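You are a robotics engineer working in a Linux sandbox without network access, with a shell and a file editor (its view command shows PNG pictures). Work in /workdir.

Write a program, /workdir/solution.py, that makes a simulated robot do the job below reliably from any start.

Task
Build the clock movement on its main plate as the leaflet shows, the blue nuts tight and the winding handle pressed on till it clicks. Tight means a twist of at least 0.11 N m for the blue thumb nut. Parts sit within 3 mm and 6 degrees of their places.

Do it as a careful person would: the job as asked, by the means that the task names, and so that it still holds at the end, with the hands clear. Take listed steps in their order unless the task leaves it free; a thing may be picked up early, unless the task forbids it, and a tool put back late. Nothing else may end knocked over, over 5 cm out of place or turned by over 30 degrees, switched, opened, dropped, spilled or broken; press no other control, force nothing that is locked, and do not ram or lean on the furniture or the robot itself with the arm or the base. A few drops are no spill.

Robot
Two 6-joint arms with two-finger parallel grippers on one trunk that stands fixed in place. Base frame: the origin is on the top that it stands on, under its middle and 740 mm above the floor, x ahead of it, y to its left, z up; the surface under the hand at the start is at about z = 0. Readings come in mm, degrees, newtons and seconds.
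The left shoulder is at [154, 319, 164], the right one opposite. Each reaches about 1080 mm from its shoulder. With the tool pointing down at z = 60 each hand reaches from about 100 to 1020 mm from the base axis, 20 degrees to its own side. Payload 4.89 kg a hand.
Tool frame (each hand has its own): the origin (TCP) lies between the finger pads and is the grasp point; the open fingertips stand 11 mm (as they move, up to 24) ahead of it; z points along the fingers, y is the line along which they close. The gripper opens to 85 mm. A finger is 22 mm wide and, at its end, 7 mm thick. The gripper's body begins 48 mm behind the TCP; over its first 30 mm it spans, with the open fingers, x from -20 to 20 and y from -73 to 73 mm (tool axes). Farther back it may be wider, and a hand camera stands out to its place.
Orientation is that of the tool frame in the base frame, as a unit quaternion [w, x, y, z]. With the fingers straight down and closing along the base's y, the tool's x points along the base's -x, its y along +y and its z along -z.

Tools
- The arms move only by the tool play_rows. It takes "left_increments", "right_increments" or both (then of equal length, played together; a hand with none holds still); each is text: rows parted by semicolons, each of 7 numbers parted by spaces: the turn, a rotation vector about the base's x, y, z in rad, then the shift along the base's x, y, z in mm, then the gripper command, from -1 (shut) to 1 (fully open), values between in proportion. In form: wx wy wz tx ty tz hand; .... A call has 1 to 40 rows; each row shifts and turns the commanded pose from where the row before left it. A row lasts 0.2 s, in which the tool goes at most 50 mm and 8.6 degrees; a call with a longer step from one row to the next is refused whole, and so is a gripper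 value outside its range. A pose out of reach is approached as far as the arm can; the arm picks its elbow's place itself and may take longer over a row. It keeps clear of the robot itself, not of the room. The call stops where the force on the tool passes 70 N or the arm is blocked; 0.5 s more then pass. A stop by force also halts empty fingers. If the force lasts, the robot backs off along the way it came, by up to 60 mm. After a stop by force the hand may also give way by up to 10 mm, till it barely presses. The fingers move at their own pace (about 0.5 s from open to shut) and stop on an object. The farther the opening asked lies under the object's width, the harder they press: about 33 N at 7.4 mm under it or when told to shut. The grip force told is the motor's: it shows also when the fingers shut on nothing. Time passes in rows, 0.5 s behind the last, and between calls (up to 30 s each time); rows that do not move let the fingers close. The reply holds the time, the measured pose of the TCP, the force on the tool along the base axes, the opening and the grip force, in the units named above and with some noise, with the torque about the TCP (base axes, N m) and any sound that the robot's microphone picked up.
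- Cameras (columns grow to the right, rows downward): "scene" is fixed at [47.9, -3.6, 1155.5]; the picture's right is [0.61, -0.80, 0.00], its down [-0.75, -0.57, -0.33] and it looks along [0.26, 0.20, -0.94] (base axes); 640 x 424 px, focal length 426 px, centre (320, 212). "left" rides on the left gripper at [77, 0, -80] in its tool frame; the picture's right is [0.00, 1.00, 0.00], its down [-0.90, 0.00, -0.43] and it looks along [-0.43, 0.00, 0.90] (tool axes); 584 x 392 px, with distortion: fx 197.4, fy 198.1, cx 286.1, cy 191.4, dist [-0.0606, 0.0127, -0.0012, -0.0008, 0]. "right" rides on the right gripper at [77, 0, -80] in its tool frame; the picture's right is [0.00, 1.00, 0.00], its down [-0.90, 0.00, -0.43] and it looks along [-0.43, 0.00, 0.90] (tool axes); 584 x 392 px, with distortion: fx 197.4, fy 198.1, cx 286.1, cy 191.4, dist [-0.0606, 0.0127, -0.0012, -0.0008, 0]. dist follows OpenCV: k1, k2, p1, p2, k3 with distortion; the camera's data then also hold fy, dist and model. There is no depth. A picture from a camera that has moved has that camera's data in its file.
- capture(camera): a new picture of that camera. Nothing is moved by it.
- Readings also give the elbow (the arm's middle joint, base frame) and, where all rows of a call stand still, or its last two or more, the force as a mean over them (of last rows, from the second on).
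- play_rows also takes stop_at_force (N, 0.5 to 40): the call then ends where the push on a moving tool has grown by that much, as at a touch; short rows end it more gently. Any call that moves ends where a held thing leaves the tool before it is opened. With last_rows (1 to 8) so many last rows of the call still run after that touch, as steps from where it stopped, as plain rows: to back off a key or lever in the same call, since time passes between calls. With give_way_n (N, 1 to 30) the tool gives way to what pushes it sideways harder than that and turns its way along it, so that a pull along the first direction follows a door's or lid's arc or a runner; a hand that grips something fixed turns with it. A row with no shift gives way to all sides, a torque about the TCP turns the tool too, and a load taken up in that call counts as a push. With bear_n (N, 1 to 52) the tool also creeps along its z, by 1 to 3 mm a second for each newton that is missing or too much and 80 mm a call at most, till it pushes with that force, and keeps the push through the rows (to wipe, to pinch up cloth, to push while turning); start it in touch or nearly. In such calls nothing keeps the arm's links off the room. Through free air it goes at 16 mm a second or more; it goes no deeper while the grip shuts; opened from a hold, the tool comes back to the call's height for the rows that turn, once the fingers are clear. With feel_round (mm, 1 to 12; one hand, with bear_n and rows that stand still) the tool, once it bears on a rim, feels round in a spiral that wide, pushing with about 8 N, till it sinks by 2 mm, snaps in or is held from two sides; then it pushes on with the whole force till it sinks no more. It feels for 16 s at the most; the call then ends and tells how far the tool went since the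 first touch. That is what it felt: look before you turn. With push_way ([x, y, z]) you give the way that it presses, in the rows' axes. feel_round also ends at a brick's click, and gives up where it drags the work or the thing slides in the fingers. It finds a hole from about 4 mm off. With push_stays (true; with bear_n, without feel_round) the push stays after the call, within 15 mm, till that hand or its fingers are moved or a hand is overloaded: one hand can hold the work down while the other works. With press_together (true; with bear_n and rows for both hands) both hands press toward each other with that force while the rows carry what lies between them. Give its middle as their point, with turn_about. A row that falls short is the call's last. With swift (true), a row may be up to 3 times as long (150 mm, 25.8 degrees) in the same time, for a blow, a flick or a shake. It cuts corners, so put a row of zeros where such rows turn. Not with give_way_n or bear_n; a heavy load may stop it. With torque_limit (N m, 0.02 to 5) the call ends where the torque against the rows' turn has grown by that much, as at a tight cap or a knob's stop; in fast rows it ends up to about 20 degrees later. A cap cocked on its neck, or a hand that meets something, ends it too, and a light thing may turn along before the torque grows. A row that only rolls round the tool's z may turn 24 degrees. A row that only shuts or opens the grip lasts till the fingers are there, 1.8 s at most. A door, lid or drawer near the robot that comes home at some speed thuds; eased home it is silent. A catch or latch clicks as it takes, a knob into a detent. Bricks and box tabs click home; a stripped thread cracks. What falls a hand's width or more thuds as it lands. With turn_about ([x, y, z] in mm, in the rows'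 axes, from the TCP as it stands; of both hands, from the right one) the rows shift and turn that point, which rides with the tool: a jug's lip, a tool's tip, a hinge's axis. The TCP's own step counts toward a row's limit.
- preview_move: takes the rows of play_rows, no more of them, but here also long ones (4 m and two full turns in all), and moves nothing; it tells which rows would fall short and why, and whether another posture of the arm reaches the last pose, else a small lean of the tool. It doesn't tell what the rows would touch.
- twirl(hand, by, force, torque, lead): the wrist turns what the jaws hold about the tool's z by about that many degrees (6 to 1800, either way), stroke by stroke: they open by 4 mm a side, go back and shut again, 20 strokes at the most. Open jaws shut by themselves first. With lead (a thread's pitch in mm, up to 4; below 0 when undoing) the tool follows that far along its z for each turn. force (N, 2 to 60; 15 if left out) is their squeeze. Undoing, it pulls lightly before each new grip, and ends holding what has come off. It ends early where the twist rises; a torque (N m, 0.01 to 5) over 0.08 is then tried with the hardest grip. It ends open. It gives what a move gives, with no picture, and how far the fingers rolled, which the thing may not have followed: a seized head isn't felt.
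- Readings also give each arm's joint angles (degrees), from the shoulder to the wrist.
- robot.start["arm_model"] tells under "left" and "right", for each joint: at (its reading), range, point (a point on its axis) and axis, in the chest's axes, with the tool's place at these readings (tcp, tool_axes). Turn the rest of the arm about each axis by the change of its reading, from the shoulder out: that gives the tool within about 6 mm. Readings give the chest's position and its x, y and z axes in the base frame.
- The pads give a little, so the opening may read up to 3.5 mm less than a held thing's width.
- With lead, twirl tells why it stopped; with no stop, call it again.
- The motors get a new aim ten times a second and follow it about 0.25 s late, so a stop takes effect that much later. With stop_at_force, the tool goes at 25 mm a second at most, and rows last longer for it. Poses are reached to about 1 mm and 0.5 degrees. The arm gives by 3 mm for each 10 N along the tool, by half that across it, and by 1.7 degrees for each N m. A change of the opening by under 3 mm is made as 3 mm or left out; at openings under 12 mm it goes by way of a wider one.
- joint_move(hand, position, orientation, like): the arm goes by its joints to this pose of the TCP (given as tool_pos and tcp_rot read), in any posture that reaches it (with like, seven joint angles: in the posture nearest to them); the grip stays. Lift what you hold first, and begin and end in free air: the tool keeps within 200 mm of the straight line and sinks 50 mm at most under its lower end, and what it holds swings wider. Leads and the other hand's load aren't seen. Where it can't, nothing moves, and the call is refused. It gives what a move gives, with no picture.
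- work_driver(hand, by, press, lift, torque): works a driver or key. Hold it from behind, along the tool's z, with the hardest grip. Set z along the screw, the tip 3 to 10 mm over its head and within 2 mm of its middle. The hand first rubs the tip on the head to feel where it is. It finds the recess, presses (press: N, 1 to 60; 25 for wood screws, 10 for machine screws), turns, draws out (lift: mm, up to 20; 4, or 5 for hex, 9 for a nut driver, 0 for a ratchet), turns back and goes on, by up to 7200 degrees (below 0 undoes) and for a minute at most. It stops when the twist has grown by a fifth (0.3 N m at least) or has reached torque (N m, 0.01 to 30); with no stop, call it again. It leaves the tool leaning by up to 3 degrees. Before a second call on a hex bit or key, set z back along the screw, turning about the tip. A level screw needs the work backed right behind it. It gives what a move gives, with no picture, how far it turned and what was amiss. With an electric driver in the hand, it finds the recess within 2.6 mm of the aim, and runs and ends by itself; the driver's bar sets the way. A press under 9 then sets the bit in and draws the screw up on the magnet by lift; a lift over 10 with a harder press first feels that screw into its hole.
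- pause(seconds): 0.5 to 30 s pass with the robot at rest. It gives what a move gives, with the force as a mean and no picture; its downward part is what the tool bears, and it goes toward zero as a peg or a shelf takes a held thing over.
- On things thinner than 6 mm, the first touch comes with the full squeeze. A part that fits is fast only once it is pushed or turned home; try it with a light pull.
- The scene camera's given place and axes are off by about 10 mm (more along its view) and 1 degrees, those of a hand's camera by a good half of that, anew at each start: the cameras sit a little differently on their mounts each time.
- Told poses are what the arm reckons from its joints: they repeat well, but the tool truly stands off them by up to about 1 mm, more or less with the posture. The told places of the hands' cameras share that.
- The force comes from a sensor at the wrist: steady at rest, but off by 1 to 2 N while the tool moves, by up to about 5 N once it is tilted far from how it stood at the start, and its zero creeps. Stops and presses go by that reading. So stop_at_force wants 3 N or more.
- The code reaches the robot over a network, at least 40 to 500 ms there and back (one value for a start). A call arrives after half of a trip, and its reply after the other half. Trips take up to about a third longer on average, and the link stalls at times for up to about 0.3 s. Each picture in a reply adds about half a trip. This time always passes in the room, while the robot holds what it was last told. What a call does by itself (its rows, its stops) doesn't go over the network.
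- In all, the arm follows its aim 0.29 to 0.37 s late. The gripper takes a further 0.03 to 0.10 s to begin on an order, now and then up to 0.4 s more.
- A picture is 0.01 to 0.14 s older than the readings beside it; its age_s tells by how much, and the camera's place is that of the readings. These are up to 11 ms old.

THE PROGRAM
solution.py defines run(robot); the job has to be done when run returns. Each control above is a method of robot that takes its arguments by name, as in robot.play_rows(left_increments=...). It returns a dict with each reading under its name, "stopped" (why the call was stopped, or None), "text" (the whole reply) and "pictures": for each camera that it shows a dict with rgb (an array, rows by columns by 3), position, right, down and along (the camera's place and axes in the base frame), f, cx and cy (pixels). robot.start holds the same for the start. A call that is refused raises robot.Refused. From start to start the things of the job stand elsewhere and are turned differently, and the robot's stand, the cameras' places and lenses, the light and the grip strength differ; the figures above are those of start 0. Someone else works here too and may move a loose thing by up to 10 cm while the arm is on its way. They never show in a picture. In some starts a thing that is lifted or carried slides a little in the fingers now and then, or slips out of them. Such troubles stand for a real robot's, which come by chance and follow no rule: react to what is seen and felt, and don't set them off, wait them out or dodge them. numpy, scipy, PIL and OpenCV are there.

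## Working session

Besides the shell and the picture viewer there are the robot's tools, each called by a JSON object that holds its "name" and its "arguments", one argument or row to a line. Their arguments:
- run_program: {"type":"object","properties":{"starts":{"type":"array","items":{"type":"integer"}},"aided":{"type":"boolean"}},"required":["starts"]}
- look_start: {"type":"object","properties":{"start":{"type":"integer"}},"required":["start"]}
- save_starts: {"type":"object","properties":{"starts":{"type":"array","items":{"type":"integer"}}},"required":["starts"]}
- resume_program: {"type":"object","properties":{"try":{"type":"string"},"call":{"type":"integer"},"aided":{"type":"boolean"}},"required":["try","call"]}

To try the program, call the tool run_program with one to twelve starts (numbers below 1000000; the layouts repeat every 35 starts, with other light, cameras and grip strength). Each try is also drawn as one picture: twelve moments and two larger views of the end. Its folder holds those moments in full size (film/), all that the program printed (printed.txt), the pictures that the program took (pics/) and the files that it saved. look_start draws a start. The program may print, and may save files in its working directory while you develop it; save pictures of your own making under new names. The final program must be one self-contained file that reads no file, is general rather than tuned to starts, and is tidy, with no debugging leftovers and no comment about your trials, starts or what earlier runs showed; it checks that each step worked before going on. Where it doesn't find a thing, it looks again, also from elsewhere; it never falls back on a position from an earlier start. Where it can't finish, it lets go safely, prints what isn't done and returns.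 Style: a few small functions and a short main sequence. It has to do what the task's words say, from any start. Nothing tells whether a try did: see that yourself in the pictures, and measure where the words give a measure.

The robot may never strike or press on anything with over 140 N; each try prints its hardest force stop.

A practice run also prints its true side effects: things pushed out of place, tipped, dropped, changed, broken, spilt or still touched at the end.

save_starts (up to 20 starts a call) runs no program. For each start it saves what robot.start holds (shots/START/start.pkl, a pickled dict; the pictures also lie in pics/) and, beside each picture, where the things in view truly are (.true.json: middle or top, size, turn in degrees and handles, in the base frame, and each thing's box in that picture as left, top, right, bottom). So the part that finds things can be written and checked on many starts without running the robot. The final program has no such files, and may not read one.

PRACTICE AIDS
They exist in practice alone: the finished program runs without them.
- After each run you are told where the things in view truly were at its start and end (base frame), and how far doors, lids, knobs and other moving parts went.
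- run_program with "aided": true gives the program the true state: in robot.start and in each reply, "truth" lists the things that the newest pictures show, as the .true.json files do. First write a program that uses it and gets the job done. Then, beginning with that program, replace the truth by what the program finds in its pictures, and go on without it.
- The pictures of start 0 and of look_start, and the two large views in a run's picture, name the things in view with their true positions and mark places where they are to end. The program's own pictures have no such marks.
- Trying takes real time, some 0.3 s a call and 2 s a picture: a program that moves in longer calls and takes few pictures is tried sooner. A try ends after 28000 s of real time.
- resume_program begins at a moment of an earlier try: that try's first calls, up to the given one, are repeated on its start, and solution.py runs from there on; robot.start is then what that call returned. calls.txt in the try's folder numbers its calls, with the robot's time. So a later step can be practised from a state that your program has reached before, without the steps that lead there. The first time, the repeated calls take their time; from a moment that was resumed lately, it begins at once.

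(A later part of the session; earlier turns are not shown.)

```bash
cd /workdir; cat src/60_plan*
```

```text
# ---------------------------------------------------------------- choosing a grip

MOST_SLANT, HOVER, RISES = 60, 50.0, (0, 8, 18, 32)


class Hold:
    """A stretch of a part, along the z of place, across which the pads may close.

    Spins are the ways in which they may (any, if none is given); at the tilts, too, the part may be put down.
    """

    def __init__(self, name, width, bottom, top, cost=0.0, tilts=(), spins=(), place=Pose()):
        self.width, self.bottom, self.top, self.cost = width, bottom, top, cost
        self.tilts, self.spins, self.place = (0, *tilts, *np.negative(tilts)), spins, place
        self.guards = placed(SHAPES[name] + ([drum(41, 31.2, 33.4)] if name == "fork" else []), place.inverse())

    @functools.cache
    def layouts(self, spin, lean, side):
        """Places of the fingertips, with costs, at which that side of the pads covers the stretch and nothing else."""
        axes, length = downward(spin, lean), self.top - self.bottom
        x, z = np.meshgrid(np.arange(-12, 12.1, 1.5), np.arange(self.bottom - 14, self.top + 14, 0.5))
        tips = np.outer(x, heading(spin)) + np.outer(z, UP)
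        x, _, z = ((np.outer(np.linspace(self.bottom, self.top, 40), UP) - tips[:, None]) @ axes).T
        covered = np.clip(np.minimum(11 - np.abs(x), -z) / 2.5, 0, 1) * (z > -35) + 1e-9
        share = np.minimum(covered.mean(0) * length / min(length, 10), 1)
        x, z = (np.average(values, 0, covered) for values in (x, z))
        wanted = (share > 0.25) & (side * x > 6 if side else np.abs(x) < (6.5 if lean else 0.1))
        tips, costs = tips[wanted], (1.5 / share - 1.5 + 0.02 * np.abs(x) - 0.01 * z)[wanted]
        pad = block((-11, 11), (0, 0), (-37, 0)).outline(UP, 2)[0]
        pads = np.unique(np.vstack([pad + sign * (self.width / 2 + 0.7) * ASIDE for sign in (-1, 1)]), axis=0)
        free = distance(self.guards, tips[:, None] + pads @ axes.T).min(1) > 0.65
        return tips[free], costs[free]

    def up(self, spin, tilt):
        """The direction in the part that points up when it is put down at this tilt."""
        return self.place.R @ turn(heading(spin + 90), -tilt) @ UP


def drum_holds(name, *costs, tilts=(76,)):
    return [Hold(name, 2 * solid.half[0], *solid.bounds[2::3], cost, tilts) for solid, cost in zip(SHAPES[name], costs)]


def bar_hold(name, link, cost=0.0):
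    a, b = (np.array([*hole, 0]) for hole in HOLES[name][link:link + 2])
    return Hold(name, 10, 0, 4, cost, spins=(0, 180), place=Pose((a + b) / 2, frame(UP, b - a)))


HOLDS = {**{name: drum_holds(name, 0, 2.5, 1.5) for name in ("centre", "third", "fourth", "escape")},
         "barrel": drum_holds("barrel", 0, 2), "fork": drum_holds("fork", 0, 1.5),
         "balance": drum_holds("balance", 2, 0, 1.5), "ratchet": drum_holds("ratchet", 0, 2, tilts=(72, 135)),
         "pillar": drum_holds("pillar", 0, tilts=(90, 180)), "nut": drum_holds("nut", 0, tilts=(90, 112)),
         "handle": [Hold("handle", 3, 15.7, 22, spins=(0, 180)), Hold("handle", 39, 25.4, 27.4, 1, (98,), (-90, 90)),
                    Hold("handle", 10.3, 0, 15.7, 1, (98,), (-90, 90))],
         "barrel bridge": [bar_hold("barrel bridge", link, cost) for link, cost in ((1, 0), (0, 2), (2, 2))],
         "train bridge": [bar_hold("train bridge", 0), bar_hold("train bridge", 5, 0.5)]}

Grip = collections.namedtuple("Grip", "tool width opening doubt", defaults=[3.5])
Plan = collections.namedtuple("Plan", "cost hand part grip goal is_seat")


def cheapest(options, work_out):
    """Yields (cost, result) in order, for options (first cost, ...); work_out gives the rest only where needed."""
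    queue = [(option[0], i, False, option[1:]) for i, option in enumerate(options)]
    heapq.heapify(queue)
    while queue:
        cost, i, is_done, item = heapq.heappop(queue)
        if is_done:
            yield cost, item
        else:
            extra, item = work_out(*item)
            if extra < np.inf:
                heapq.heappush(queue, (cost + extra, i, True, item))


def finger_corners(width, opening):
    """Corners of the fingers' ends, open and shut, from the point between the fingertips."""
    return np.array([(x, sign * y, z) for x in (-11, 0, 11) for sign in (-1, 1)
                     for y, z in ((width / 2, 0), (opening / 2 + 7, 0), (opening / 2 + 14, -5))])


def squeezes(points):
    """For points in the tool's axes: places of the fingertips at which the pads catch them, with widths and costs."""
    x, y, z = points.T
    middles, tips = (grid.reshape(-1, 1) for grid in np.meshgrid(np.arange(x.min() - 6, x.max() + 7, 3),
                                                                 np.arange(z.min() + 2, z.max() + 5, 1.0)))
    margin = np.minimum(11 - np.abs(x - middles), tips - z)
    low, high = (sign * np.where(margin > -1, sign * y, np.inf).min(1, keepdims=True) for sign in (1, -1))
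    patches = [(margin > 1.5) & (np.abs(y - end) < 0.8) for end in (low, high)]
    good = patches[0].any(1) & patches[1].any(1)
    a, b = (patch[good] @ points / patch[good].sum(1, keepdims=True) for patch in patches)
    depth = np.min([(patch * margin)[good].max(1) for patch in patches], axis=0)
    widths = (high - low)[good, 0]
    skew = np.linalg.norm((a - b)[:, ::2], axis=1) / (widths + 1)
    costs = (skew / 0.25) ** 2 + 6 / depth + np.linalg.norm((a + b) / 2 - points.mean(0), axis=1) / 10
    places = np.c_[middles[good], (low[good] + high[good]) / 2, tips[good]]
    return [item for item, slant in zip(zip(costs, places, widths), skew) if slant < 0.5 and 6 < item[2] < 70]


class Planner:
    """Ways for one hand to take a part where it lies, and to bring it to its seat or to a better place."""

    def __init__(self, cell, hand, part):
        self.cell, self.hand, self.part = cell, hand, part
        self.obstacles, self.own, self.known = cell.obstacles(but=part), part.solids, {}

    def cost_at(self, tool, opening):
        """A cost for bringing the hand straight down to this pose; inf where it cannot get there."""
        key = (opening, *np.round(tool.p, 1), *np.round(tool.R[:, :2].ravel(), 2))
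            least = self.cell.clearance(self.hand, tool, opening, self.obstacles, RISES)
            is_free = least > 0.6 and self.cell.arm_fits(self.hand, raised(tool))
            self.known[key] = 4 / least + self.strain(tool) if is_free else np.inf

    def strain(self, tool):
        """A cost for poses near the arm's limits, near the robot's body, or like one that has failed."""
        _, radius, _, _, lean, roll = posture = self.hand.linkage.posture(tool)
        wrist = self.hand.linkage.links(posture)[18:]
        room = (distance(self.cell.body, wrist[:, :3]) - wrist[:, 3]).min()
        failed = sum(hand is self.hand and np.linalg.norm(pose.step_to(tool) / np.repeat((15, 0.5), 3)) < 1
                     for hand, pose in self.cell.failures)
        return ((roll / 180) ** 2 + ((lean - 90) / 55) ** 2 + ((radius - 540) / 380) ** 4
                + np.interp(room, (10, 45), (4, 0)) + 3 * failed)

    def ways(self, leans):
        """Options (cost, hold, spin, lean, opening) whose fingers point down well enough and close about level."""
        for hold in HOLDS[self.part.kind.name]:
            axes = self.part.pose.R @ hold.place.R
            level = np.degrees(np.arctan2(axes[2, 1], axes[2, 0])) if self.part.pose.tilt > 1 else 0
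            for spin, lean in itertools.product(hold.spins or level + np.arange(0, 360, 15), leans):
                _, slope, down = (axes @ downward(spin, lean))[2]
                slant = np.degrees(np.arccos(np.clip(-down, -1, 1)))
                if slant < MOST_SLANT and abs(slope) < 0.45:
                    for play, extra in ((10, 0), (5.5, 1.2)):
                        yield hold.cost + (slant / 45) ** 2 + 3 * abs(slope) + extra, hold, spin, lean, hold.width + play

    @functools.lru_cache(maxsize=5000)
    def grip(self, hold, spin, lean, opening, side=0, tilt=0):
        """The cost of the best grip of this sort from which the part can be put down at that tilt, and the grip."""
        tips, costs = hold.layouts(spin if hold.spins else 0, lean, side)
        tips, axes = tips if hold.spins else tips @ turn(UP, spin).T, downward(spin, lean)
        ends, up = hold.place(tips[:, None] + finger_corners(hold.width, opening) @ axes.T), hold.up(spin, tilt)
        lowest = (self.part.kind.skin @ up).min() + 0.6 - 5 * self.part.kind.is_flat
        free = ((ends @ up).min(1, initial=99) > lowest) & self.have_room(self.part.pose(ends), 0.7)
        if not free.any():
            return np.inf, None
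        best = np.where(free, costs, np.inf).argmin()
        grip = Grip(hold.place @ Pose(tips[best] - fingertip(hold.width) * axes[:, 2], axes), hold.width, opening)
        return costs[best] + self.cost_of(grip), grip

    def have_room(self, ends, least):
        """Which of these sets of finger corners clear the bench, and everything on it."""
        free = self.cell.floor.gap(ends, 3.5 * least).min(1, initial=99) > least
        for solid in nearby(self.obstacles, ends[free].reshape(-1, 3), 1) if free.any() else ():
            free &= solid.distance(ends).min(1) > 1
        return free

    def cost_of(self, grip):
        tool = self.part.pose @ grip.tool
        fingers, rest = (tool(points) for points in hand_skin(round(grip.opening)))
        is_free = gap(np.vstack([rest] + [fingers + rise * UP for rise in range(0, 40, 5)]), self.own, 1) > 0.3
        return self.cost_at(tool, grip.opening) if is_free else np.inf

    def seatings(self, seat):
        """Plans that take the upright part straight to its seat, cheapest first."""
        def work_out(hold, spin, lean, opening, yaw):
            cost, grip = self.grip(hold, spin, lean, opening)
            goal = seat @ Pose(R=turn(UP, yaw))
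            return (cost + self.cost_at(goal @ grip.tool, grip.width + 6) if cost < np.inf else cost), (grip, goal)

        kind = self.part.kind
        yaws = range(0, 360, 15) if kind.is_round else (0, 180) if kind.name == "handle" else (0,)
        ways = [way for way in self.ways([0]) if way[1].cost < 0.9 and self.part.is_upright]
        for cost, (grip, goal) in cheapest([(*way, yaw) for way in ways for yaw in yaws], work_out):
            yield Plan(cost, self.hand, self.part, grip, goal, True)

    def holdings(self):
        """Grips by the part's holds, with the lean at which to put it down, upright if that can be done."""
        def work_out(hold, spin, lean, opening, side, tilt):
            cost, grip = self.grip(hold, spin, lean, opening, side, tilt)
            return cost, (grip, lean + tilt)

        options = [(cost + ((lean + tilt) / 45) ** 2 + 0.6 * abs(side) + abs(tilt) % 180 / 8,
                    hold, spin, lean, opening, side, tilt)
                   for cost, hold, spin, lean, opening in self.ways(range(-170, 181, 10))
                   for tilt in hold.tilts if abs(lean + tilt) < MOST_SLANT for side in (0, -1, 1)]
        return cheapest(options, work_out)

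    def pinchings(self):
        """Grips by whatever of the part lies between the pads, which may shift it; it is put down as it lay."""
        part, options = self.part, []
        points = part.pose(part.kind.skin[::1 + len(part.kind.skin) // 1500])
        for yaw, lean in itertools.product(range(0, 360, 15), (0, -20, 20, -40, 40)):
            axes = downward(yaw, lean)
            found = sorted(squeezes(points @ axes), key=lambda item: item[0])
            ends = np.reshape([tip + finger_corners(width, width + 7) for _, tip, width in found], (-1, 18, 3)) @ axes.T
            for cost, tip, width in itertools.islice(itertools.compress(found, self.have_room(ends, 0.2)), 0, 30, 6):
                tool = part.pose.inverse() @ Pose(axes @ (tip - fingertip(width) * UP), axes)
                cost += 8 + part.pose.tilt / 8 + 2 * (lean / 45) ** 2
                options.append((cost, Grip(tool, width, width + 7, 0.6 * width), lean))
        return cheapest(options, lambda grip, lean: (self.cost_of(grip), (grip, lean)))

    def relays(self, spots):
        """Plans that put the part down on one of the spots, about cheapest first."""
        for grips in (self.holdings, self.pinchings):
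            for cost, (grip, lean) in itertools.islice(grips(), 20):
                for extra, goal in itertools.islice(self.set_downs(grip, lean, spots), 2):
                    yield Plan(cost + extra, self.hand, self.part, grip, goal, False)

    def set_downs(self, grip, lean, spots):
        """Poses of the part on the spots with the tool leaning so, each with its cost, cheapest first.

        A part is only laid down so that a leaning hand can stand it up from there.
        """
        def work_out(spot, yaw):
            axes = downward(yaw, lean) @ grip.tool.R.T
            bottom = (self.part.kind.skin @ axes[2]).min()
            goal = Pose(spot - (axes @ self.part.kind.middle) * (1, 1, 0) - bottom * UP, axes)
            cost = self.cost_at(goal @ grip.tool, grip.width + 12)
            if cost < np.inf and abs(goal.axis[2]) < 0.99:
                way = np.degrees(np.arctan2(goal.axis[1], goal.axis[0]))
                cost += self.cost_at(Pose(spot + 25 * UP + 22 * heading(way), downward(way, 54)), 45)
            return cost, goal

        return cheapest([(cost, spot, yaw) for cost, spot in spots for yaw in range(0, 360, 30)], work_out)

    def shoves(self):
        """Strokes (start, end) of the shut fingers that push the part to where it has more room, cheapest first."""
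        def work_out(way, length, aside, rise, spin):
            axes, stroke = downward(way + spin), Pose((*self.part.middle[:2], points[:, 2].min() + rise), turn(UP, way))
            deep, wide = (14, 7) if spin % 180 == 0 else (12, 11)
            x, y, z = stroke.local(points).T
            if not ((np.abs(y - aside) < wide - 1) & (z > 2)).any():
                return np.inf, None
            back = x[(np.abs(y - aside) < wide + 2 + 7 * (z > 4) * (wide == 7)) & (z > -1)].min() - deep - 3
            tips = stroke([(back + ahead, aside, 0) for ahead in range(0, length + 6, 5)])
            start, end = (Pose(tip + fingertip(0) * UP, axes) for tip in tips[[0, -1]])
            is_free = self.have_room(tips[:, None] + finger_corners(0, 0) @ axes.T, 0.2).all()
            return (self.cost_at(start, 0) + self.cost_at(end, 0) if is_free else np.inf), (start, end)

        def depth(shift):
            return -min(floor.gap(points + shift, 0).min(), gap(points + shift, things, 0))

        floor, points, options = self.cell.floor, self.part.pose(self.part.kind.skin[::3]), []
        things = nearby(self.obstacles + self.cell.body + self.cell.furniture, points, 100) + self.cell.main_plate[:1]
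        for way, length in itertools.product(range(0, 360, 10), (25, 50)):
            jam = max(depth(ahead * heading(way)) for ahead in range(0, length + 1, 5)) - depth(0)
            moved = points + length * heading(way)
            crowding = np.exp(-np.minimum(distance(things, moved), np.abs(floor.inside(moved))) / 15).mean()
            options += [(2 * jam + 12 * crowding + abs(aside) / 6 + rise / 4, way, length, aside, rise, spin)
                        for aside in range(-8, 9) for rise in (1.5, 4, 7, 10) for spin in range(0, 360, 90)]
        return cheapest(options, work_out)


def free_spots(cell, hand, part, fitters):
    """A few bare places (cost, place) for the part that this hand and one of the fitters reach, away from its own."""
    floor, kind = cell.floor, part.kind
    bare = floor.room > (55 if kind.is_flat else 31 if kind.name == "barrel" else 20)
    places, room = floor.grid[bare][::3], floor.room[bare][::3]
    places[:, 2] = BOARD_TOP * (floor.inside(places) > 0)
    things = [solid for other in cell.parts for solid in other.solids] + cell.main_plate[:1] + cell.body
    clear = distance(things + cell.furniture, places + 20 * UP)
    reaches = {arm: np.linalg.norm((places - arm.linkage.foot)[:, :2], axis=1) for arm in cell.hands}
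    strains = {arm: ((reach - 550) / 270) ** 4 for arm, reach in reaches.items()}
    costs = (30 / room + (70 / np.maximum(clear, 1)) ** 2 + np.linalg.norm(places - part.middle, axis=1) / 400
             + strains[hand] + np.min([strains[arm] for arm in fitters], axis=0))
    spots = []
    for i in np.argsort(costs):
        if len(spots) < 8 and clear[i] > kind.radius + 15 and all(np.linalg.norm(places[i] - p) > 45 for _, p in spots):
            spots.append((costs[i], places[i]))
    return spots


def plans(cell, hand, part, seat):
    """Ways for the hand to bring the part to the seat, or else nearer to that; only the latter if seat is None."""
    planner = Planner(cell, hand, part)
    if seat:
        yield from itertools.islice(planner.seatings(seat), 12)
    over = Pose((seat @ HOLDS[part.kind.name][0].place if seat else cell.plate).p + 40 * UP)
    fitters = [arm for arm in cell.hands
               if sum(cell.arm_fits(arm, over @ Pose(R=downward(yaw))) for yaw in range(0, 360, 30)) > 5]
    yield from planner.relays(free_spots(cell, hand, part, fitters or cell.hands))


def best_plan(cell, part, seat):
    """The better of the two hands' first plans, or None."""
    firsts = [plan for hand in cell.hands for plan in itertools.islice(plans(cell, hand, part, seat), 1)]
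    return min(firsts, key=lambda plan: plan.cost + 4 * (not plan.is_seat) + (plan.hand is not cell.hand), default=None)
```

```bash
cd /workdir; cat src/70_build* src/90_main*; cat harness.py probes.py build.sh lg.sh an.py
```

```text
# ---------------------------------------------------------------- handling the parts

NUT_TORQUE, NUT_LEAD, MOST_PRESS = 0.16, 1.5, 48.0


def reachable_plan(cell, part, seat):
    """The working hand's first plan whose two ends the robot agrees to, or None."""
    refused = []
    for plan in itertools.islice(plans(cell, cell.hand, part, seat), 60):
        for tool in (part.pose @ plan.grip.tool, plan.goal @ plan.grip.tool):
            if any(np.abs(tool.step_to(other)).max() < 0.01 for other in refused):
                break
            if not cell.route(tool):
                refused.append(tool)
                cell.failures.append((cell.hand, tool))
                break
        else:
            return plan
        if len(refused) > 12:
            break
    return None


def approach(cell, parts, seat):
    """Picks a part and a hand, and looks closely; returns the part as it is seen, and a plan or None."""
    parts = sorted(parts, key=lambda part: (not part.is_upright, np.linalg.norm(part.middle - cell.hand.pose.p)))
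    plan = next(filter(None, (best_plan(cell, part, seat) for part in parts)), None)
    part = plan.part if plan else parts[0]
    cell.use(plan.hand if plan else cell.by_ease(part.middle)[0])
    cell.last_seen = part.middle
    seen = [other for other in inspect(cell, part.middle)
            if other.kind is part.kind and np.linalg.norm(other.middle - part.middle) < 25]
    if not seen:
        raise Trouble(f"the {part.kind.name} is not where it was thought to be")
    part = min(seen, key=lambda other: np.linalg.norm(other.middle - part.middle))
    return part, reachable_plan(cell, part, seat)


def go_over(cell, tool, height):
    if not cell.go(tool + height * UP, [tool]):
        cell.failures.append((cell.hand, tool))
        raise Trouble("no way was found")


def take(cell, part, grip):
    """Grips the part, after a last look at it from right above."""
    hand, name = cell.hand, part.kind.name
    hand.opening = grip.opening
    go_over(cell, part.pose @ grip.tool, HOVER)
    view = hand.look()
    seen = Part(part.kind, part.pose).fit(part.views + [view], part.screens, (2, 1.5))
    in_sight = len(visible_edges(view, seen.solids, part.screens)[0]) > 25
    if in_sight and edge_support(part.kind.shape, seen.pose, [view], part.screens) < 0.45 * seen.support:
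        raise Trouble(f"the {name} is no longer where it was")
    part.pose += seen.middle - part.middle
    goal = part.pose @ grip.tool
    hand.settle(goal + 18 * UP)
    hand.lower(goal.p[2])
    x, _, z, _, lean, _ = Pose().step_to(goal.inverse() @ hand.pose)
    if hand.pose.p[2] - goal.p[2] < 3:
        hand.grip(0)
    if not hand.holds or abs(hand.width - grip.width) > grip.doubt:
        cell.failures.append((hand, goal))
        hand.grip(grip.opening)
        raise Trouble(f"the grip on the {name} missed")
    cell.parts.remove(part)
    hand.load = Part(part.kind, (grip.tool @ Pose().nudged(np.array([x, 0, z, 0, lean, 0]))).inverse())


def check_load(hand, view):
    """Notes how the view shows the load in the fingers, where it may have slid or turned; tells if it shows well."""
    kind, pads = hand.load.kind, Pose((0, 0, fingertip(hand.width) - 5))
    if not hand.holds:
        raise Trouble(f"the {kind.name} slipped out")
    shape, tool = placed(hand.load.solids, pads.inverse()), hand.pose @ pads
    slack, fits = (1, 0.5, 0.03, 1e-4, 1e-4, 1e-4 if kind.is_round else 0.01), []
    for drop, lean in (*itertools.product(np.arange(0, 14, 1.5), [0]), *itertools.product((0, 5), range(-24, 25, 8))):
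        pose = fit_edges(shape, tool @ Pose((0, 0, drop), turn(ASIDE, lean)), [view], slack, (3, 2, 1.5), axes=tool.R)
        fits.append((edge_support(shape, pose, [view]) - 0.03 * bool(drop) - 0.08 * bool(lean), pose))
    support, pose = max(fits, key=lambda item: item[0])
    hand.load.pose = hand.pose.inverse() @ pose @ pads.inverse() @ hand.load.pose
    return support > 0.3


def let_go(hand, width, play):
    hand.grip(width + 5)
    hand.grip(width + play)


def put_down(cell, place):
    """Sets the load down on the bench in this pose."""
    hand, load = cell.hand, cell.hand.load
    go_over(cell, place @ load.pose.inverse(), 20)
    check_load(hand, hand.look())
    goal = place @ load.pose.inverse()
    hand.settle(goal + 10 * UP)
    hand.lower(goal.p[2] - 3, slowly=13, force=3.5)
    cell.parts.append(Part(load.kind, hand.pose @ load.pose))
    let_go(hand, hand.width, 12)
    back = hand.pose + -40 * hand.pose.axis
    if 30 < place.tilt < 80 and cell.clearance(hand, back, hand.width, cell.obstacles(but=cell.parts[-1])) > 0:
        hand.slide(back, 4)  # the part now leans on the fingers
    hand.lift(30)


def set_aside(cell, plan):
    """Puts the load down on any free spot, or else where it came from."""
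    hand = cell.hand
    grip = plan.grip._replace(tool=hand.load.pose.inverse())
    across, _, down = (plan.goal @ grip.tool).R[2]
    spots = free_spots(cell, hand, plan.part, cell.hands)
    places = Planner(cell, hand, plan.part).set_downs(grip, np.degrees(np.arctan2(across, -down)), spots)
    for place in [place for _, place in itertools.islice(places, 3)] + [plan.part.pose]:
        if hand.holds:
            with contextlib.suppress(Trouble):
                put_down(cell, place)


def as_seen(cell, view, seat, screens):
    """The seat's pose by where this view shows the plate."""
    screens = screens + [solid for part in cell.built for solid in part.solids]
    plate = fit_edges(PLATE, cell.plate, [view], (2, 2, 1, 1e-5, 1e-5, 0.003), (3, 2, 1.5, 1.5), screens, 2)
    return plate @ cell.plate.inverse() @ seat


def slide_on(hand, seated, entry):
    """Lowers the load over its pin; the heights are the tool's, at the seat and where the pin is met."""
    for _ in range(3):
        if hand.pose.p[2] < entry - 4 or not hand.lower(max(entry - 5, seated - 2), slowly=9):
            hand.lower(seated - 2, force=6)
        if hand.holds and hand.pose.p[2] > seated + 2.5:
            free = hand.push
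            hand.play(STILL + STILL[:1], bear_n=8, feel_round=5)
            hand.ease_off(free)
        if not hand.holds:
            raise Trouble(f"the {hand.load.kind.name} slipped out")
        if hand.pose.p[2] < seated + 2.5:
            return
    raise Trouble(f"the {hand.load.kind.name} would not go on its pin")


def put_on(cell, seat, entry):
    """Brings the load over its pin and lowers it as far as it goes."""
    hand, load, rise = cell.hand, cell.hand.load, entry - seat.p[2]
    go_over(cell, seat @ load.pose.inverse(), rise + 12)
    view = hand.look()
    if not check_load(hand, view) or (hand.pose @ load.pose).tilt > 5:
        raise Trouble(f"the {load.kind.name} has turned in the fingers")
    goal = as_seen(cell, view, seat, placed(load.solids, hand.pose)) @ load.pose.inverse()
    hand.settle(goal + (rise + 4) * UP)
    if load.kind.name == "nut":
        hand.lower(goal.p[2], slowly=15)
    else:
        slide_on(hand, goal.p[2], goal.p[2] + rise)


def tighten(hand):
    for _ in range(6):
        hand.reply = hand.robot.twirl(hand=hand.side, by=900, force=15, torque=NUT_TORQUE, lead=NUT_LEAD)
        hand.opening = hand.width
        if "torque asked" in (hand.reply["stopped"] or ""):
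            return
    raise Trouble("the nut did not come tight")


def press_home(hand):
    free, clicked = hand.push, False
    for _ in range(30):
        hand.play([np.r_[0, 0, -1.5, 0, 0, 0], *STILL])
        clicked = "snap" in str(hand.reply.get("heard"))
        if clicked or hand.push - free > MOST_PRESS:
            break
    hand.ease_off(free)
    if not clicked:
        raise Trouble("the handle did not click")


FASTENINGS = {"nut": tighten, "handle": press_home}


def sits_right(cell, kind, seat):
    """Whether a look from above shows the part on its seat, rather than higher on its pin or turned."""
    view, screens = cell.hand.look(), [solid for part in cell.built for solid in part.solids]
    seat = as_seen(cell, view, seat, placed(kind.shape, seat))
    right = [seat + height * UP for height in range(-2, 3)]
    wrong = [seat + height * UP for height in (*range(4, 12), *range(12, 45, 2))]
    wrong += [seat @ Pose(R=turn(UP, yaw)) for yaw in range(-35, 36, 7) if yaw and kind.name == "fork"]
    best, other = (max(edge_support(kind.shape, pose, [view], screens) for pose in poses) for poses in (right, wrong))
    return best > max(0.33, (0.87 if kind.name == "pillar" else 0.97) * other)


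def carry_out(cell, plan, entry):
    """Takes the part, and puts it down or builds it in as planned."""
    hand, kind = cell.hand, plan.part.kind
    take(cell, plan.part, plan.grip)
    try:
        if kind.name not in FASTENINGS or np.linalg.norm((plan.part.pose.p - plan.goal.p)[:2]) > 2.5:
            hand.lift(24)
            if not plan.is_seat:
                return put_down(cell, plan.goal)
            put_on(cell, plan.goal, entry)
        if kind.name in FASTENINGS:
            FASTENINGS[kind.name](hand)
    except Trouble:
        cell.last_seen = hand.pose.p
        if hand.holds:
            set_aside(cell, plan)
        raise
    cell.last_seen = plan.goal(kind.middle)
    let_go(hand, plan.grip.width, 6)
    hand.lift(30)
    if not sits_right(cell, kind, plan.goal):
        raise Trouble(f"the {kind.name} does not show on its seat")
    cell.built.append(Part(kind, plan.goal))


def shove(cell, part):
    """Pushes the part a little way with the shut fingers."""
    hand = cell.hand
    free_hand(hand)
    hand.grip(0)
    for _, (start, end) in itertools.islice(Planner(cell, hand, part).shoves(), 8):
        if cell.go(start + HOVER * UP, [start, end]):
            hand.settle(start + 18 * UP)
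            cell.failures.append((hand, start))
            if not hand.lower(start.p[2]):
                hand.slide(end, 3, stop_at_force=8)
                part.pose += hand.pose.p - start.p
            hand.slide(hand.pose + (4 * unit(start.p - end.p) + 4 * UP))
            return hand.lift(40)


def make_room(cell, part):
    """Moves a neighbour of the part away, or else the part itself."""
    neighbours = [other for other in cell.parts if other is not part and distance(other.solids, part.middle) < 50]
    plan = approach(cell, neighbours, None)[1] if any(best_plan(cell, other, None) for other in neighbours) else None
    if plan:
        carry_out(cell, plan, None)
    else:
        shove(cell, part)


def free_hand(hand):
    """Opens and raises the hand. What it still holds is first lowered onto whatever is under it."""
    if hand.holds:
        hand.lower(0)
    hand.grip(max(hand.opening, hand.width + 8))
    hand.slide(raised(hand.pose), 15)


def recover(cell, kind, seat):
    """Frees the hand; if a part has gone missing, looks on the seat's pin and round where it last was."""
    free_hand(cell.hand)
    if kind in missing(cell) and np.linalg.norm((cell.last_seen - seat(kind.middle))[:2]) < 40:
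        inspect(cell, seat(kind.middle), hunches=[Part(kind, seat + height * UP) for height in range(0, 40, 6)])
    if missing(cell):
        inspect(cell, cell.last_seen * (1, 1, 0), 140, (-135, -45, 45, 135))


def fit_part(cell, name, seat, entry):
    """Brings a part of this kind to its seat, standing it up or making room round it first where that is needed."""
    kind, seat, count, mishaps = KINDS[name], cell.plate @ seat, len(cell.built), 0
    for _ in range(18):
        try:
            if mishaps:
                recover(cell, kind, seat)
            parts = locate(cell, kind)
            if not parts:
                break
            part, plan = approach(cell, parts, seat)
            if plan and (mishaps < 4 or plan.is_seat):
                carry_out(cell, plan, entry)
            elif not mishaps:
                raise Trouble(f"no grip on the {name} was found")
            else:
                make_room(cell, part)
            if len(cell.built) > count:
                return
            mishaps = 0
        except Trouble as trouble:
            print(f"Trying again: {trouble}.")
            mishaps += 1
    raise Trouble(f"the {name} could not be fitted")
def run(robot):
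    cell = Cell(robot)
    try:
        survey(cell)
        for step in STEPS:
            fit_part(cell, *step)
    except Trouble as trouble:
        print(f"Stopped: {trouble}. Not fitted: {', '.join(name for name, *_ in STEPS[len(cell.built):])}.")
    with contextlib.suppress(Trouble):
        free_hand(cell.hand)
        cell.park()
"""development harness round core.py: logs, checkpoints, records"""
import sys,time,pickle,types,json,os,traceback,io
import core
from core import *
np.set_printoptions(precision=1,suppress=True,linewidth=200)
S=types.SimpleNamespace(calls=0,t=0.,truth=[],log=None,t0=time.time(),rec=[],cell=None,depth=0)
NAME={'barrel':'mainspring barrel','centre':'centre wheel','third':'third wheel','fourth':'fourth wheel','escape':'escape wheel','fork':'pallet fork','balance':'balance wheel','ratchet':'ratchet wheel','pillar':'brass pillar','nut':'blue thumb nut','handle':'winding handle'}
def log(*a):
    S.log.write('[%d %.0f %.0f] '%(S.calls,S.t,time.time()-S.t0)+' '.join(str(x) for x in a)+'\n'); S.log.flush()
class Rec:
    def __init__(s,robot): s.r=robot; s.start=robot.start; s.Refused=robot.Refused
    def __getattr__(s,n):
        f=getattr(s.r,n)
        def g(**k):
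            r=f(**k); S.calls+=1; S.t=r.get('time',S.t)
            if n=='capture': S.truth=r.get('truth',[])
            if n!='preview_move' and (r.get('stopped') or r.get('heard')):
                h=S.cell.hand.side; log('   *',n,str(r.get('stopped'))[:70],r.get('heard') or '',np.array(r[h+'_tool_pos'])+S.cell.hand.offset,'F',np.array(r[h+'_ft_force']),'w',r[h+'_grip_width'])
            if n=='preview_move' and 'every row' not in r['text']: log('   refused',S.goal,r['text'][:150].replace('\n',' '))
            if n=='twirl': log('   twirl',r['text'][-330:].replace('\n',' | '))
            return r
        return g
class P(pickle.Pickler):
    keep=False
    def persistent_id(s,o):
        if isinstance(o,Rec): return 'robot'
        if isinstance(o,Kind): return 'kind:'+o.name
        if isinstance(o,View) and not s.keep: return 'view'
        if isinstance(o,np.ndarray) and o.ndim==3 and o.dtype==np.uint8 and not s.keep: return 'view'
class U(pickle.Unpickler):
    robot=None
    def persistent_load(s,k): return s.robot if k=='robot' else None if k=='view' else KINDS[k[5:]]
def slim(v):
    w=View.__new__(View); w.__dict__={k:x for k,x in v.__dict__.items() if k not in('slopes','chances','evidence','finger_mask')}
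    w.hand=types.SimpleNamespace(mount=v.hand.mount,offset=v.hand.offset,pose=v.hand.pose,width=v.hand.width,side=v.hand.side); return w
def record(tag,**k):
    p=P(S.recf); p.keep=True; p.dump(dict(tag=tag,call=S.calls,truth=S.truth,**{a:slim(b) if isinstance(b,View) else [slim(v) for v in b] if a=='views' else b for a,b in k.items()})); S.recf.flush()
def records(f):
    f=open(f,'rb')
    while True:
        try: yield U(f).load()
        except EOFError: return
def true_of(kind,pose):
    c=pose((-4.6,0,21) if kind.name=='fork' else kind.middle)
    T=[t for t in S.truth if t['name']==NAME.get(kind.name,kind.name)]
    t=min(T,key=lambda t:np.linalg.norm(t['centre']-c),default=None)
    return 'true%s t%s'%(np.array(t['centre'])-c,t.get('tilt')) if t and np.linalg.norm(t['centre']-c)<60 else ''
def sp(p): return '%s %s t%.0f su%.2f'%(p.kind.name,p.middle,p.pose.tilt,p.support)
def wrap(name,before=None,after=None,owner=core):
    if not hasattr(owner,name): return
    f=getattr(owner,name)
    def g(*a,**k):
        if before: before(*a,**k)
        r=f(*a,**k)
        if after: after(r,*a,**k)
        return r
    setattr(owner,name,g)
def checkpoint(cell,*a):
    n=len(cell.built); P(open(f'ck{n}.pkl','wb')).dump(cell); log('=== step',n,a[0])
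def install():
    exec(open('/workdir/probes.py').read(),globals())
def main(robot):
    S.log=open('log.txt','w'); S.recf=open('rec.pkl','wb'); r=Rec(robot); cfg=json.load(open('/workdir/dev.json')); install()
    init=Cell.__init__
    def cell_init(self,robot):
        if cfg.get('ckpt'):
            u=U(open('/workdir/'+cfg['ckpt'],'rb')); u.robot=r; self.__dict__=u.load().__dict__
            for h in self.hands: h.reply=robot.start
            core.survey=lambda cell:None; core.STEPS_ALL=core.STEPS
        else: init(self,robot)
        S.cell=self
    Cell.__init__=cell_init
    fit=core.fit_part; todo=iter(range(99))
    def fit_part(cell,*step):
        k=next(todo)
        if k<len(cell.built): return
        if k>=cfg.get('stop',99): raise Trouble('dev stop')
        checkpoint(cell,*step); fit(cell,*step)
    core.fit_part=fit_part
    core.print=lambda *a:(log('PRINT',*a),print(*a))
    try:
        if cfg.get('script'):
            Cell(r); exec(open('/workdir/'+cfg['script']).read(),dict(globals(),cell=S.cell,robot=r))
        else: core.run(r)
    except Exception:
        log(traceback.format_exc()); print(traceback.format_exc()[-600:])
    import resource
    print('rss',resource.getrusage(0).ru_maxrss//1000,'cpu %.0f'%time.process_time(),'built',len(S.cell.built),'calls',S.calls,'sim %.0f real %.0f'%(S.t,time.time()-S.t0))
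wrap('survey',after=lambda r,cell:log('survey',cell.plate.p,'off',cell.hands[1].offset,'missing',[k.name for k in missing(cell)],[sp(p) for p in cell.parts if not p.is_upright]))
wrap('take_stock',after=lambda r,cell,views,grid,doubted=():(log(' stock',len(views),[sp(p)+' '+true_of(p.kind,p.pose) for p in r][:4],'miss',[k.name for k in missing(cell)]),
     len(views)<6 and record('stock',views=views,found=[(p.kind,p.pose) for p in r],doubted=[(p.kind,p.pose) for p in doubted],parts=[(p.kind,p.pose) for p in cell.parts if p not in r],built=[(p.kind,p.pose) for p in cell.built],centre=grid.mean((0,1)))))
def _plan(r,cell,part,seat):
    if not r: return log(' no plan')
    a,b=part.pose@r.grip.tool,r.goal@r.grip.tool
    log(' plan',r.hand.side,'seat' if r.is_seat else 'relay t%.0f %s'%(r.goal.tilt,r.goal.p),'c%.1f w%.1f/%.1f s%.0f/%.0f'%(r.cost,r.grip.width,r.grip.opening,180-a.tilt,180-b.tilt),'tip',r.grip.tool((0,0,fingertip(r.grip.width))))
wrap('reachable_plan',after=_plan)
wrap('take',after=lambda r,cell,part,grip:log(' took',sp(part),true_of(part.kind,part.pose),'w',cell.hand.width))
def _hold(r,hand,view):
    kind=hand.load.kind; f=hand.load.pose; d=S.held.step_to(f); log(' hold',f(kind.middle)-S.held(kind.middle),np.degrees(d[3:]),'w',hand.width,'su %.2f'%edge_support(kind.shape,hand.pose@f,[view]),true_of(kind,hand.pose@f)); record('hold',view=view,kind=kind,held=S.held,fitted=f,width=hand.width)
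wrap('check_load',before=lambda hand,view:setattr(S,'held',hand.load.pose),after=_hold)
wrap('slide_on',before=lambda hand,seated,entry:log(' slide from',hand.pose.p),after=lambda r,hand,seated,entry:log(' slid to %.1f over seat'%(hand.pose.p[2]-seated),hand.pose.p))
wrap('put_down',after=lambda r,cell,place:log(' put down',sp(cell.parts[-1])))
wrap('shove',before=lambda cell,part:log('PRINT shove',sp(part)),after=lambda r,cell,part:log(' shoved',sp(part)))
wrap('tighten',before=lambda hand:log(' nut from',hand.pose.p),after=lambda r,hand:log(' nut to',hand.pose.p)); core.FASTENINGS['nut']=core.tighten
_look=Hand.look
def _look2(self):
    S.view=_look(self); return S.view
Hand.look=_look2
_go=Cell.go
def _go2(self,goal,onward=()):
    r=_go(self,goal,onward)
    if self.hand.holds and r and S.top>168: log(' high carry %.0f'%S.top)
    return r
Cell.go=_go2
wrap('route',after=lambda r,*a,**k:setattr(S,'top',max(p.p[2] for p in r) if r else 0),owner=Cell)
wrap('sits_right',after=lambda r,cell,kind,seat:(log(' sits',r,'%.2f'%edge_support(kind.shape,seat,[S.view],[s for o in cell.built for s in o.solids]),true_of(kind,seat)),record('sits',view=S.view,kind=kind,pose=seat,built=[(p.kind,p.pose) for p in cell.built],plate=cell.plate)))
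wrap('route',before=lambda cell,goal,onward=():setattr(S,'goal','%s %s s%.0f'%(cell.hand.side,goal.p,180-goal.tilt)),owner=Cell); S.goal=''
#!/bin/bash
cd /workdir; python3 - <<'P'
import glob
open('core.py','w').write('\n\n'.join(open(f).read() for f in sorted(glob.glob('src/*.py'))))
P
#!/bin/bash
# lg.sh run from-step to-step
awk -v a=$2 -v b=${3:-99} '/=== step/{s=$6} s>=a&&s<=b' runs/$1/log.txt | grep -v "twirl\|slide from\|nut from" | sed 's/^\[\([0-9]*\) [0-9]* [0-9]*\]/\1/; s/play_rows stopped in row \([0-9]*\) ([a-z]* hand): the force on the tool changed by as muc*/touch r\1/; s/  */ /g; s/ miss \[\]//; s/\[ /[/g' | cut -c1-${W:-190}
"""anomalies in run logs: python3 an.py 024"""
import sys,re,glob
def vec(s): return [float(x) for x in s.split()]
for f in sorted(glob.glob(f'runs/{sys.argv[1]}*/log.txt')):
    print('##',f.split('/')[1]); step=''; plan=''
    for l in open(f):
        l=re.sub(r' +',' ',l.strip()).replace('[ ','['); m=re.match(r'\[(\d+) \d+ \d+\] ?(.*)',l)
        if not m: print(l[:150]); continue
        c,l=m[1],m[2]; bad=False
        if l.startswith('==='): step=l[9:]; continue
        if l.startswith('plan'): plan=l[5:].split(' tip')[0]; bad=float(re.search(r' c(\d+\.\d)',l)[1])>float(sys.argv[2]) if len(sys.argv)>2 else False
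        t=re.search(r'true\[(.*?)\] t(\d+)',l); e=max(map(abs,vec(t[1]))) if t else 0
        if l.startswith('hold'):
            m=re.search(r'hold \[(.*?)\] \[(.*?)\]',l); bad=max(map(abs,vec(m[1])))>1.7 or max(map(abs,vec(m[2])))>2 or e>1.9 or (t and 3<int(t[2])<80)
            l+=' <'+plan
        elif l.startswith('slid to'): bad=abs(float(l.split()[2]))>1.6
        elif l.startswith('sits'): bad=e>1.5 or 'False' in l
        elif l.startswith('took'): bad=e>1.5
        elif l.startswith('PRINT') or l.startswith('no plan'): bad=True
        elif l.startswith('*'): bad=not re.search('changed by as|sank and bears|twirl|snap',l); l=l.replace('play_rows stopped in ','')
        elif l.startswith('survey'): bad='missing []' not in l; l=l[:100]
        if bad: print(c,step,'|',l[:170])
```

```bash
cd /workdir; ./lg.sh 031_start21 5 5 | head -40; echo; ./lg.sh 031_start33 5 5 | head -40; echo; ./lg.sh 031_start30 5 5 | head -50; cat t1.py; ls runs | tail -30; df -h /workdir | tail -1; free -m
```

```text
309 === step 5 fork
314 refused right [124.2 214.4 85.8] s0 right hand would fall short: row 4, 5, 6, 7 (row 4: the arm would meet the robot's body; short by 23.0 mm and 5.0 degrees; another posture of the arm 
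323 stock 3 ['fork [136.2 229. 20.7] t0 su0.61 true[0.8 0.2 0.3] t0']
325 plan right seat c4.1 w11.7/21.7 s0/0 tip [0. 0. 34.4]
335 took fork [136.2 229. 20.7] t0 su0.61 true[0.8 0.2 0.3] t0 w 11.5
339 hold [-1.2 -0.8 -0. ] [0. -0. -0.1] w 11.5 su 0.51 true[0.4 -1.2 0.9] t0
342 slid to -1.2 over seat [293.6 -78.1 86.3]
346 sits False 0.50 true[1. 0.1 0. ] t0
346 PRINT Trying again: the fork does not show on its seat.
357 stock 3 ['fork [291.2 -80.3 48.5] t0 su0.63 true[0.6 0.1 0.5] t0']
366 stock 3 [] miss ['fork']
366 PRINT Trying again: the fork is not where it was thought to be.
377 stock 3 [] miss ['fork']
389 stock 4 [] miss ['fork']
445 refused left [-121.3 -373.1 164.9] s0 left hand would fall short: row 4, 5, 6, 7, 8, 9, 10, 11, 12, 13, 14, 15, 16, 17, 18, 19, 20, 21 (row 4: the arm would meet the robot's body; short 
446 refused left [-121.3 -373.1 164.9] s0 left hand would fall short: row 31, 32, 33, 34, 35, 36 (row 31: the arm would meet the other arm; short by 20.0 mm and 1.0 degrees; no clear posture
447 refused left [-121.3 -373.1 164.9] s0 left hand would fall short: row 32, 33, 34, 35, 36, 37 (row 32: the arm would meet the other arm; short by 18.0 mm and 1.0 degrees; no clear posture
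448 refused left [-121.3 -373.1 164.9] s0 left hand would fall short: row 34, 35, 36, 37, 38 (row 34: the arm would meet the other arm; short by 46.0 mm and 1.0 degrees; no clear posture rea
449 refused left [-121.3 -373.1 164.9] s0 left hand would fall short: row 36, 37, 38, 39, 40 (row 36: the arm would meet the other arm; short by 44.0 mm and 0.0 degrees; no clear posture rea
450 refused left [-121.3 -373.1 164.9] s0 left hand would fall short: row 36, 37, 38, 39, 40 (row 36: the arm would meet the other arm; short by 43.0 mm and 0.0 degrees; no clear posture rea
451 refused left [-121.3 -373.1 164.9] s0 left hand would fall short: row 36, 37, 38, 39, 40 (row 36: the arm would meet the other arm; short by 34.0 mm and 0.0 degrees; no clear posture rea
452 refused left [264.9 -420.8 139.9] s0 left hand would fall short: row 4, 5, 6, 7, 8, 9, 10, 11, 12, 13, 14, 15, 16, 17, 18, 19, 20, 21, 22, 23, 24 (row 4: the arm would meet the robot's b
485 stock 28 ['train bridge [232.6 -286. 19.6] t0 su0.67 true[0.4 -0. 0.4] t0', 'barrel bridge [399.3 -277. 20.5] t0 su0.68 true[0.7 -0. -0.5] t0', 'ratchet [304.4 253.1 13.7] t0 su0.67 true
498 stock 3 [] miss ['fork']
507 stock 3 [] miss ['fork']
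516 stock 3 [] miss ['fork']
525 stock 3 [] miss ['fork']
534 stock 3 [] miss ['fork']
543 stock 3 [] miss ['fork']
556 stock 3 [] miss ['fork']
569 stock 3 [] miss ['fork']
625 refused left [230.7 -369.8 164.8] s0 left hand would fall short: row 3, 4, 5, 6, 7, 8, 9, 10, 11, 12, 13, 14, 15, 16, 17, 18, 19 (row 3: the arm would meet the robot's body; short by 4.0

353 === step 5 fork
362 stock 3 ['fork [226.2 208.9 28.7] t0 su0.61 true[-0.1 1.3 0.3] t0']
364 plan right seat c4.1 w11.7/21.7 s0/0 tip [0. 0. 34.4]
374 took fork [226.2 208.9 28.7] t0 su0.61 true[-0.1 1.3 0.3] t0 w 12.2
378 hold [-0.3 -0.8 -0. ] [0. -0. -0.2] w 11.8 su 0.47 true[-0.4 1.1 -0.1] t1
384 * touch r22 [295.1 -78.1 86.1] F [-0.8 0.3 -1.2] w 11.8
384 slid to -0.1 over seat [295.1 -78.1 86.1]
388 sits False 0.44 true[0.2 -0.1 -0. ] t0
388 PRINT Trying again: the fork does not show on its seat.
399 stock 3 [] miss ['fork']
411 stock 4 [] miss ['fork']
467 refused left [-120. -374.3 164.9] s0 left hand would fall short: row 4, 5, 6, 7, 8, 9, 10, 11, 12, 13, 14, 15, 16, 17, 18, 19, 20, 21 (row 4: the arm would meet the robot's body; short b
468 refused left [-120. -374.3 164.9] s0 left hand would fall short: row 31, 32, 33, 34, 35, 36 (row 31: the arm would meet the other arm; short by 13.0 mm and 0.0 degrees; no clear posture 
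469 refused left [-120. -374.3 164.9] s0 left hand would fall short: row 32, 33, 34, 35, 36, 37 (row 32: the arm would meet the other arm; short by 8.0 mm and 0.0 degrees; no clear posture r
470 refused left [-120. -374.3 164.9] s0 left hand would fall short: row 34, 35, 36, 37, 38 (row 34: the arm would meet the other arm; short by 37.0 mm and 1.0 degrees; no clear posture reac
471 refused left [-120. -374.3 164.9] s0 left hand would fall short: row 36, 37, 38, 39, 40 (row 36: the arm would meet the other arm; short by 37.0 mm and 0.0 degrees; no clear posture reac
472 refused left [-120. -374.3 164.9] s0 left hand would fall short: row 36, 37, 38, 39, 40 (row 36: the arm would meet the other arm; short by 35.0 mm and 0.0 degrees; no clear posture reac
473 refused left [-120. -374.3 164.9] s0 left hand would fall short: row 36, 37, 38, 39, 40 (row 36: the arm would meet the other arm; short by 7.0 mm and 0.0 degrees; no clear posture reach
474 refused left [266.2 -422. 139.9] s0 left hand would fall short: row 4, 5, 6, 7, 8, 9, 10, 11, 12, 13, 14, 15, 16, 17, 18, 19, 20, 21, 22, 23 (row 4: the arm would meet the robot's body; 
507 stock 28 ['train bridge [282. -300.3 19.6] t0 su0.68 true[-0. 1.3 0.4] t0', 'barrel bridge [447.6 -275.2 20.4] t0 su0.64 true[-0.6 1.2 -0.4] t0', 'ratchet [525.4 249.2 5.7] t0 su0.71 tru
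516 stock 3 [] miss ['fork']
516 PRINT Trying again: the fork is not where it was thought to be.
527 stock 3 [] miss ['fork']
539 stock 4 [] miss ['fork']
540 refused left [-120. -374.3 164.9] s0 left hand would fall short: row 10, 11, 12, 13, 14, 15 (row 10: the arm would meet the other arm; short by 33.0 mm and 3.0 degrees; no clear posture 
541 refused left [-120. -374.3 164.9] s0 left hand would fall short: row 19, 20, 21, 22, 23, 24, 25 (row 19: the arm would meet the other arm; short by 41.0 mm and 3.0 degrees; no clear post
542 refused left [-120. -374.3 164.9] s0 left hand would fall short: row 21, 22, 23, 24, 25, 26, 27 (row 21: the arm would meet the other arm; short by 32.0 mm and 2.0 degrees; no clear post
630 stock 28 ['train bridge [282. -300.1 19.5] t0 su0.67 true[0. 1.1 0.5] t0', 'barrel bridge [447.5 -275.2 20.2] t0 su0.62 true[-0.5 1.2 -0.2] t0', 'ratchet [525.4 249.2 5.6] t0 su0.70 true
639 stock 3 [] miss ['fork']
639 PRINT Trying again: the fork is not where it was thought to be.
650 stock 3 [] miss ['fork']
662 stock 4 [] miss ['fork']
718 refused left [-120. -374.3 164.9] s0 left hand would fall short: row 4, 5, 6, 7, 8, 9, 10, 11, 12, 13, 14, 15, 16, 17, 18, 19, 20 (row 4: the arm would meet the robot's body; short by 25
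719 refused left [-120. -374.3 164.9] s0 left hand would fall short: row 31, 32, 33, 34, 35, 36 (row 31: the arm would meet the other arm; short by 13.0 mm and 0.0 degrees; no clear posture 
720 refused left [-120. -374.3 164.9] s0 left hand would fall short: row 32, 33, 34, 35, 36, 37 (row 32: the arm would meet the other arm; short by 8.0 mm and 0.0 degrees; no clear posture r
721 refused left [-120. -374.3 164.9] s0 left hand would fall short: row 34, 35, 36, 37, 38 (row 34: the arm would meet the other arm; short by 39.0 mm and 1.0 degrees; no clear posture reac
722 refused left [-120. -374.3 164.9] s0 left hand would fall short: row 36, 37, 38, 39, 40 (row 36: the arm would meet the other arm; short by 37.0 mm and 0.0 degrees; no clear posture reac
723 refused left [-120. -374.3 164.9] s0 left hand would fall short: row 36, 37, 38, 39, 40 (row 36: the arm would meet the other arm; short by 36.0 mm and 0.0 degrees; no clear posture reac
724 refused left [-120. -374.3 164.9] s0 left hand would fall short: row 36, 37, 38, 39, 40 (row 36: the arm would meet the other arm; short by 7.0 mm and 0.0 degrees; no clear posture reach
725 refused left [266.2 -422. 139.9] s0 left hand would fall short: row 4, 5, 6, 7, 8, 9, 10, 11, 12, 13, 14, 15, 16, 17, 18, 19, 20, 21, 22, 23, 24 (row 4: the arm would meet the robot's bo

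400 === step 5 fork
413 stock 3 ['fork [464.3 410.2 21.3] t0 su0.65 true[0.8 -0.3 -0.3] t0']
415 plan left seat c2.8 w11.7/21.7 s0/0 tip [0. 0. 34.4]
425 took fork [464.3 410.1 21.1] t0 su0.65 true[0.9 -0.3 -0.1] t0 w 12.4
428 * play_rows stopped in row 4 (left hand): the held thing left the tool; the comman [460.5 358.8 90.9] F [-0.1 0.2 0.9] w 0.0
428 PRINT Trying again: the way was cut short: stopped in row 4 (left hand): the held thing left the tool; the commanded pose is now the measured one.
442 stock 4 ['ratchet [440.9 323.7 13.8] t0 su0.74 true[0.1 0.3 0.2] t0', 'fork [462.9 404.5 21. ] t0 su0.67 true[0.2 0.3 -0. ] t0']
451 stock 3 ['fork [462.7 404.4 20.8] t0 su0.57 true[0.5 0.4 0.2] t0']
453 plan left seat c2.9 w11.7/21.7 s0/0 tip [0. 0. 34.4]
463 took fork [462.6 404.4 20.7] t0 su0.57 true[0.5 0.4 0.3] t0 w 12.4
467 hold [-0.6 0.4 -0. ] [-0. -0. -0.] w 12.4 su 0.44 true[-0.5 0.8 0.9] t1
474 slid to -0.7 over seat [244.7 22.1 86.2]
478 sits False 0.40 true[-0.6 0.5 0. ] t0
478 PRINT Trying again: the fork does not show on its seat.
489 stock 3 ['fork [247.5 17.7 49.2] t0 su0.48 true[-6.4 2.1 -0.2] t0']
498 stock 3 ['fork [241. 20. 49.] t0 su0.61 true[-0.2 -0.1 0. ] t0']
500 plan left seat c4.4 w11.7/21.7 s0/0 tip [0. 0. 34.4]
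509 took fork [241. 20. 48.8] t0 su0.61 true[-0.2 -0.1 0.2] t0 w 12.4
513 hold [0.2 0. 0. ] [-0. 0. -0.] w 12.4 su 0.42 true[0.5 -0.2 -0.3] t0
520 * touch r21 [245.4 22.3 86.8] F [0.4 0.3 1.7] w 12.4
520 slid to -0.0 over seat [245.4 22.3 86.8]
524 sits True 0.47 true[-0.6 0.5 0. ] t0
import harness,glob,sys,types,pickle
from core import *
from sv import pool
def one(f):
    out=[]
    try:
      for r in harness.records(f):
        if r['tag']!='sits' or r['kind'].name!='fork': continue
        v=r['view']; k=r['kind']; cell=types.SimpleNamespace(hand=types.SimpleNamespace(look=lambda:v),built=[Part(*x) for x in r['built']],plate=r['plate']); s=r['pose']
        sc=[x for p in cell.built for x in p.solids]
        s=as_seen(cell,v,s,placed(k.shape,s))
        out.append(f+' '+' '.join('%.2f'%edge_support(k.shape,s@Pose(R=turn(UP,y)),[v],sc) for y in range(-14,15,2))+' | '+' '.join('%.2f'%edge_support(k.shape,s+h*UP,[v],sc) for h in range(-2,10))+str([t['yaw'] for t in r['truth'] if 'fork' in t['name']]))
    except Exception as e: pass
    return out
for o in pool(one,glob.glob('runs/0[23][18]*/rec.pkl')):
    for x in o: print(x)
024_start10
024_start13
024_start21
024_start25
024_start29
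024_start8
024_start9
025_start25
025_start60
025_start61
025_start62
025_start63
025_start64
027_start60
028_start13
028_start17
028_start19
028_start25
028_start30
028_start34
028_start9
029_start30
030_start9
031_start10
031_start18
031_start21
031_start29
031_start30
031_start31
031_start33
/dev/vda        252G  7.7G   74G  10% /
               total        used        free      shared  buff/cache   available
Mem:            3984         329        2613          13        1278        3654
Swap:              0           0           0
```

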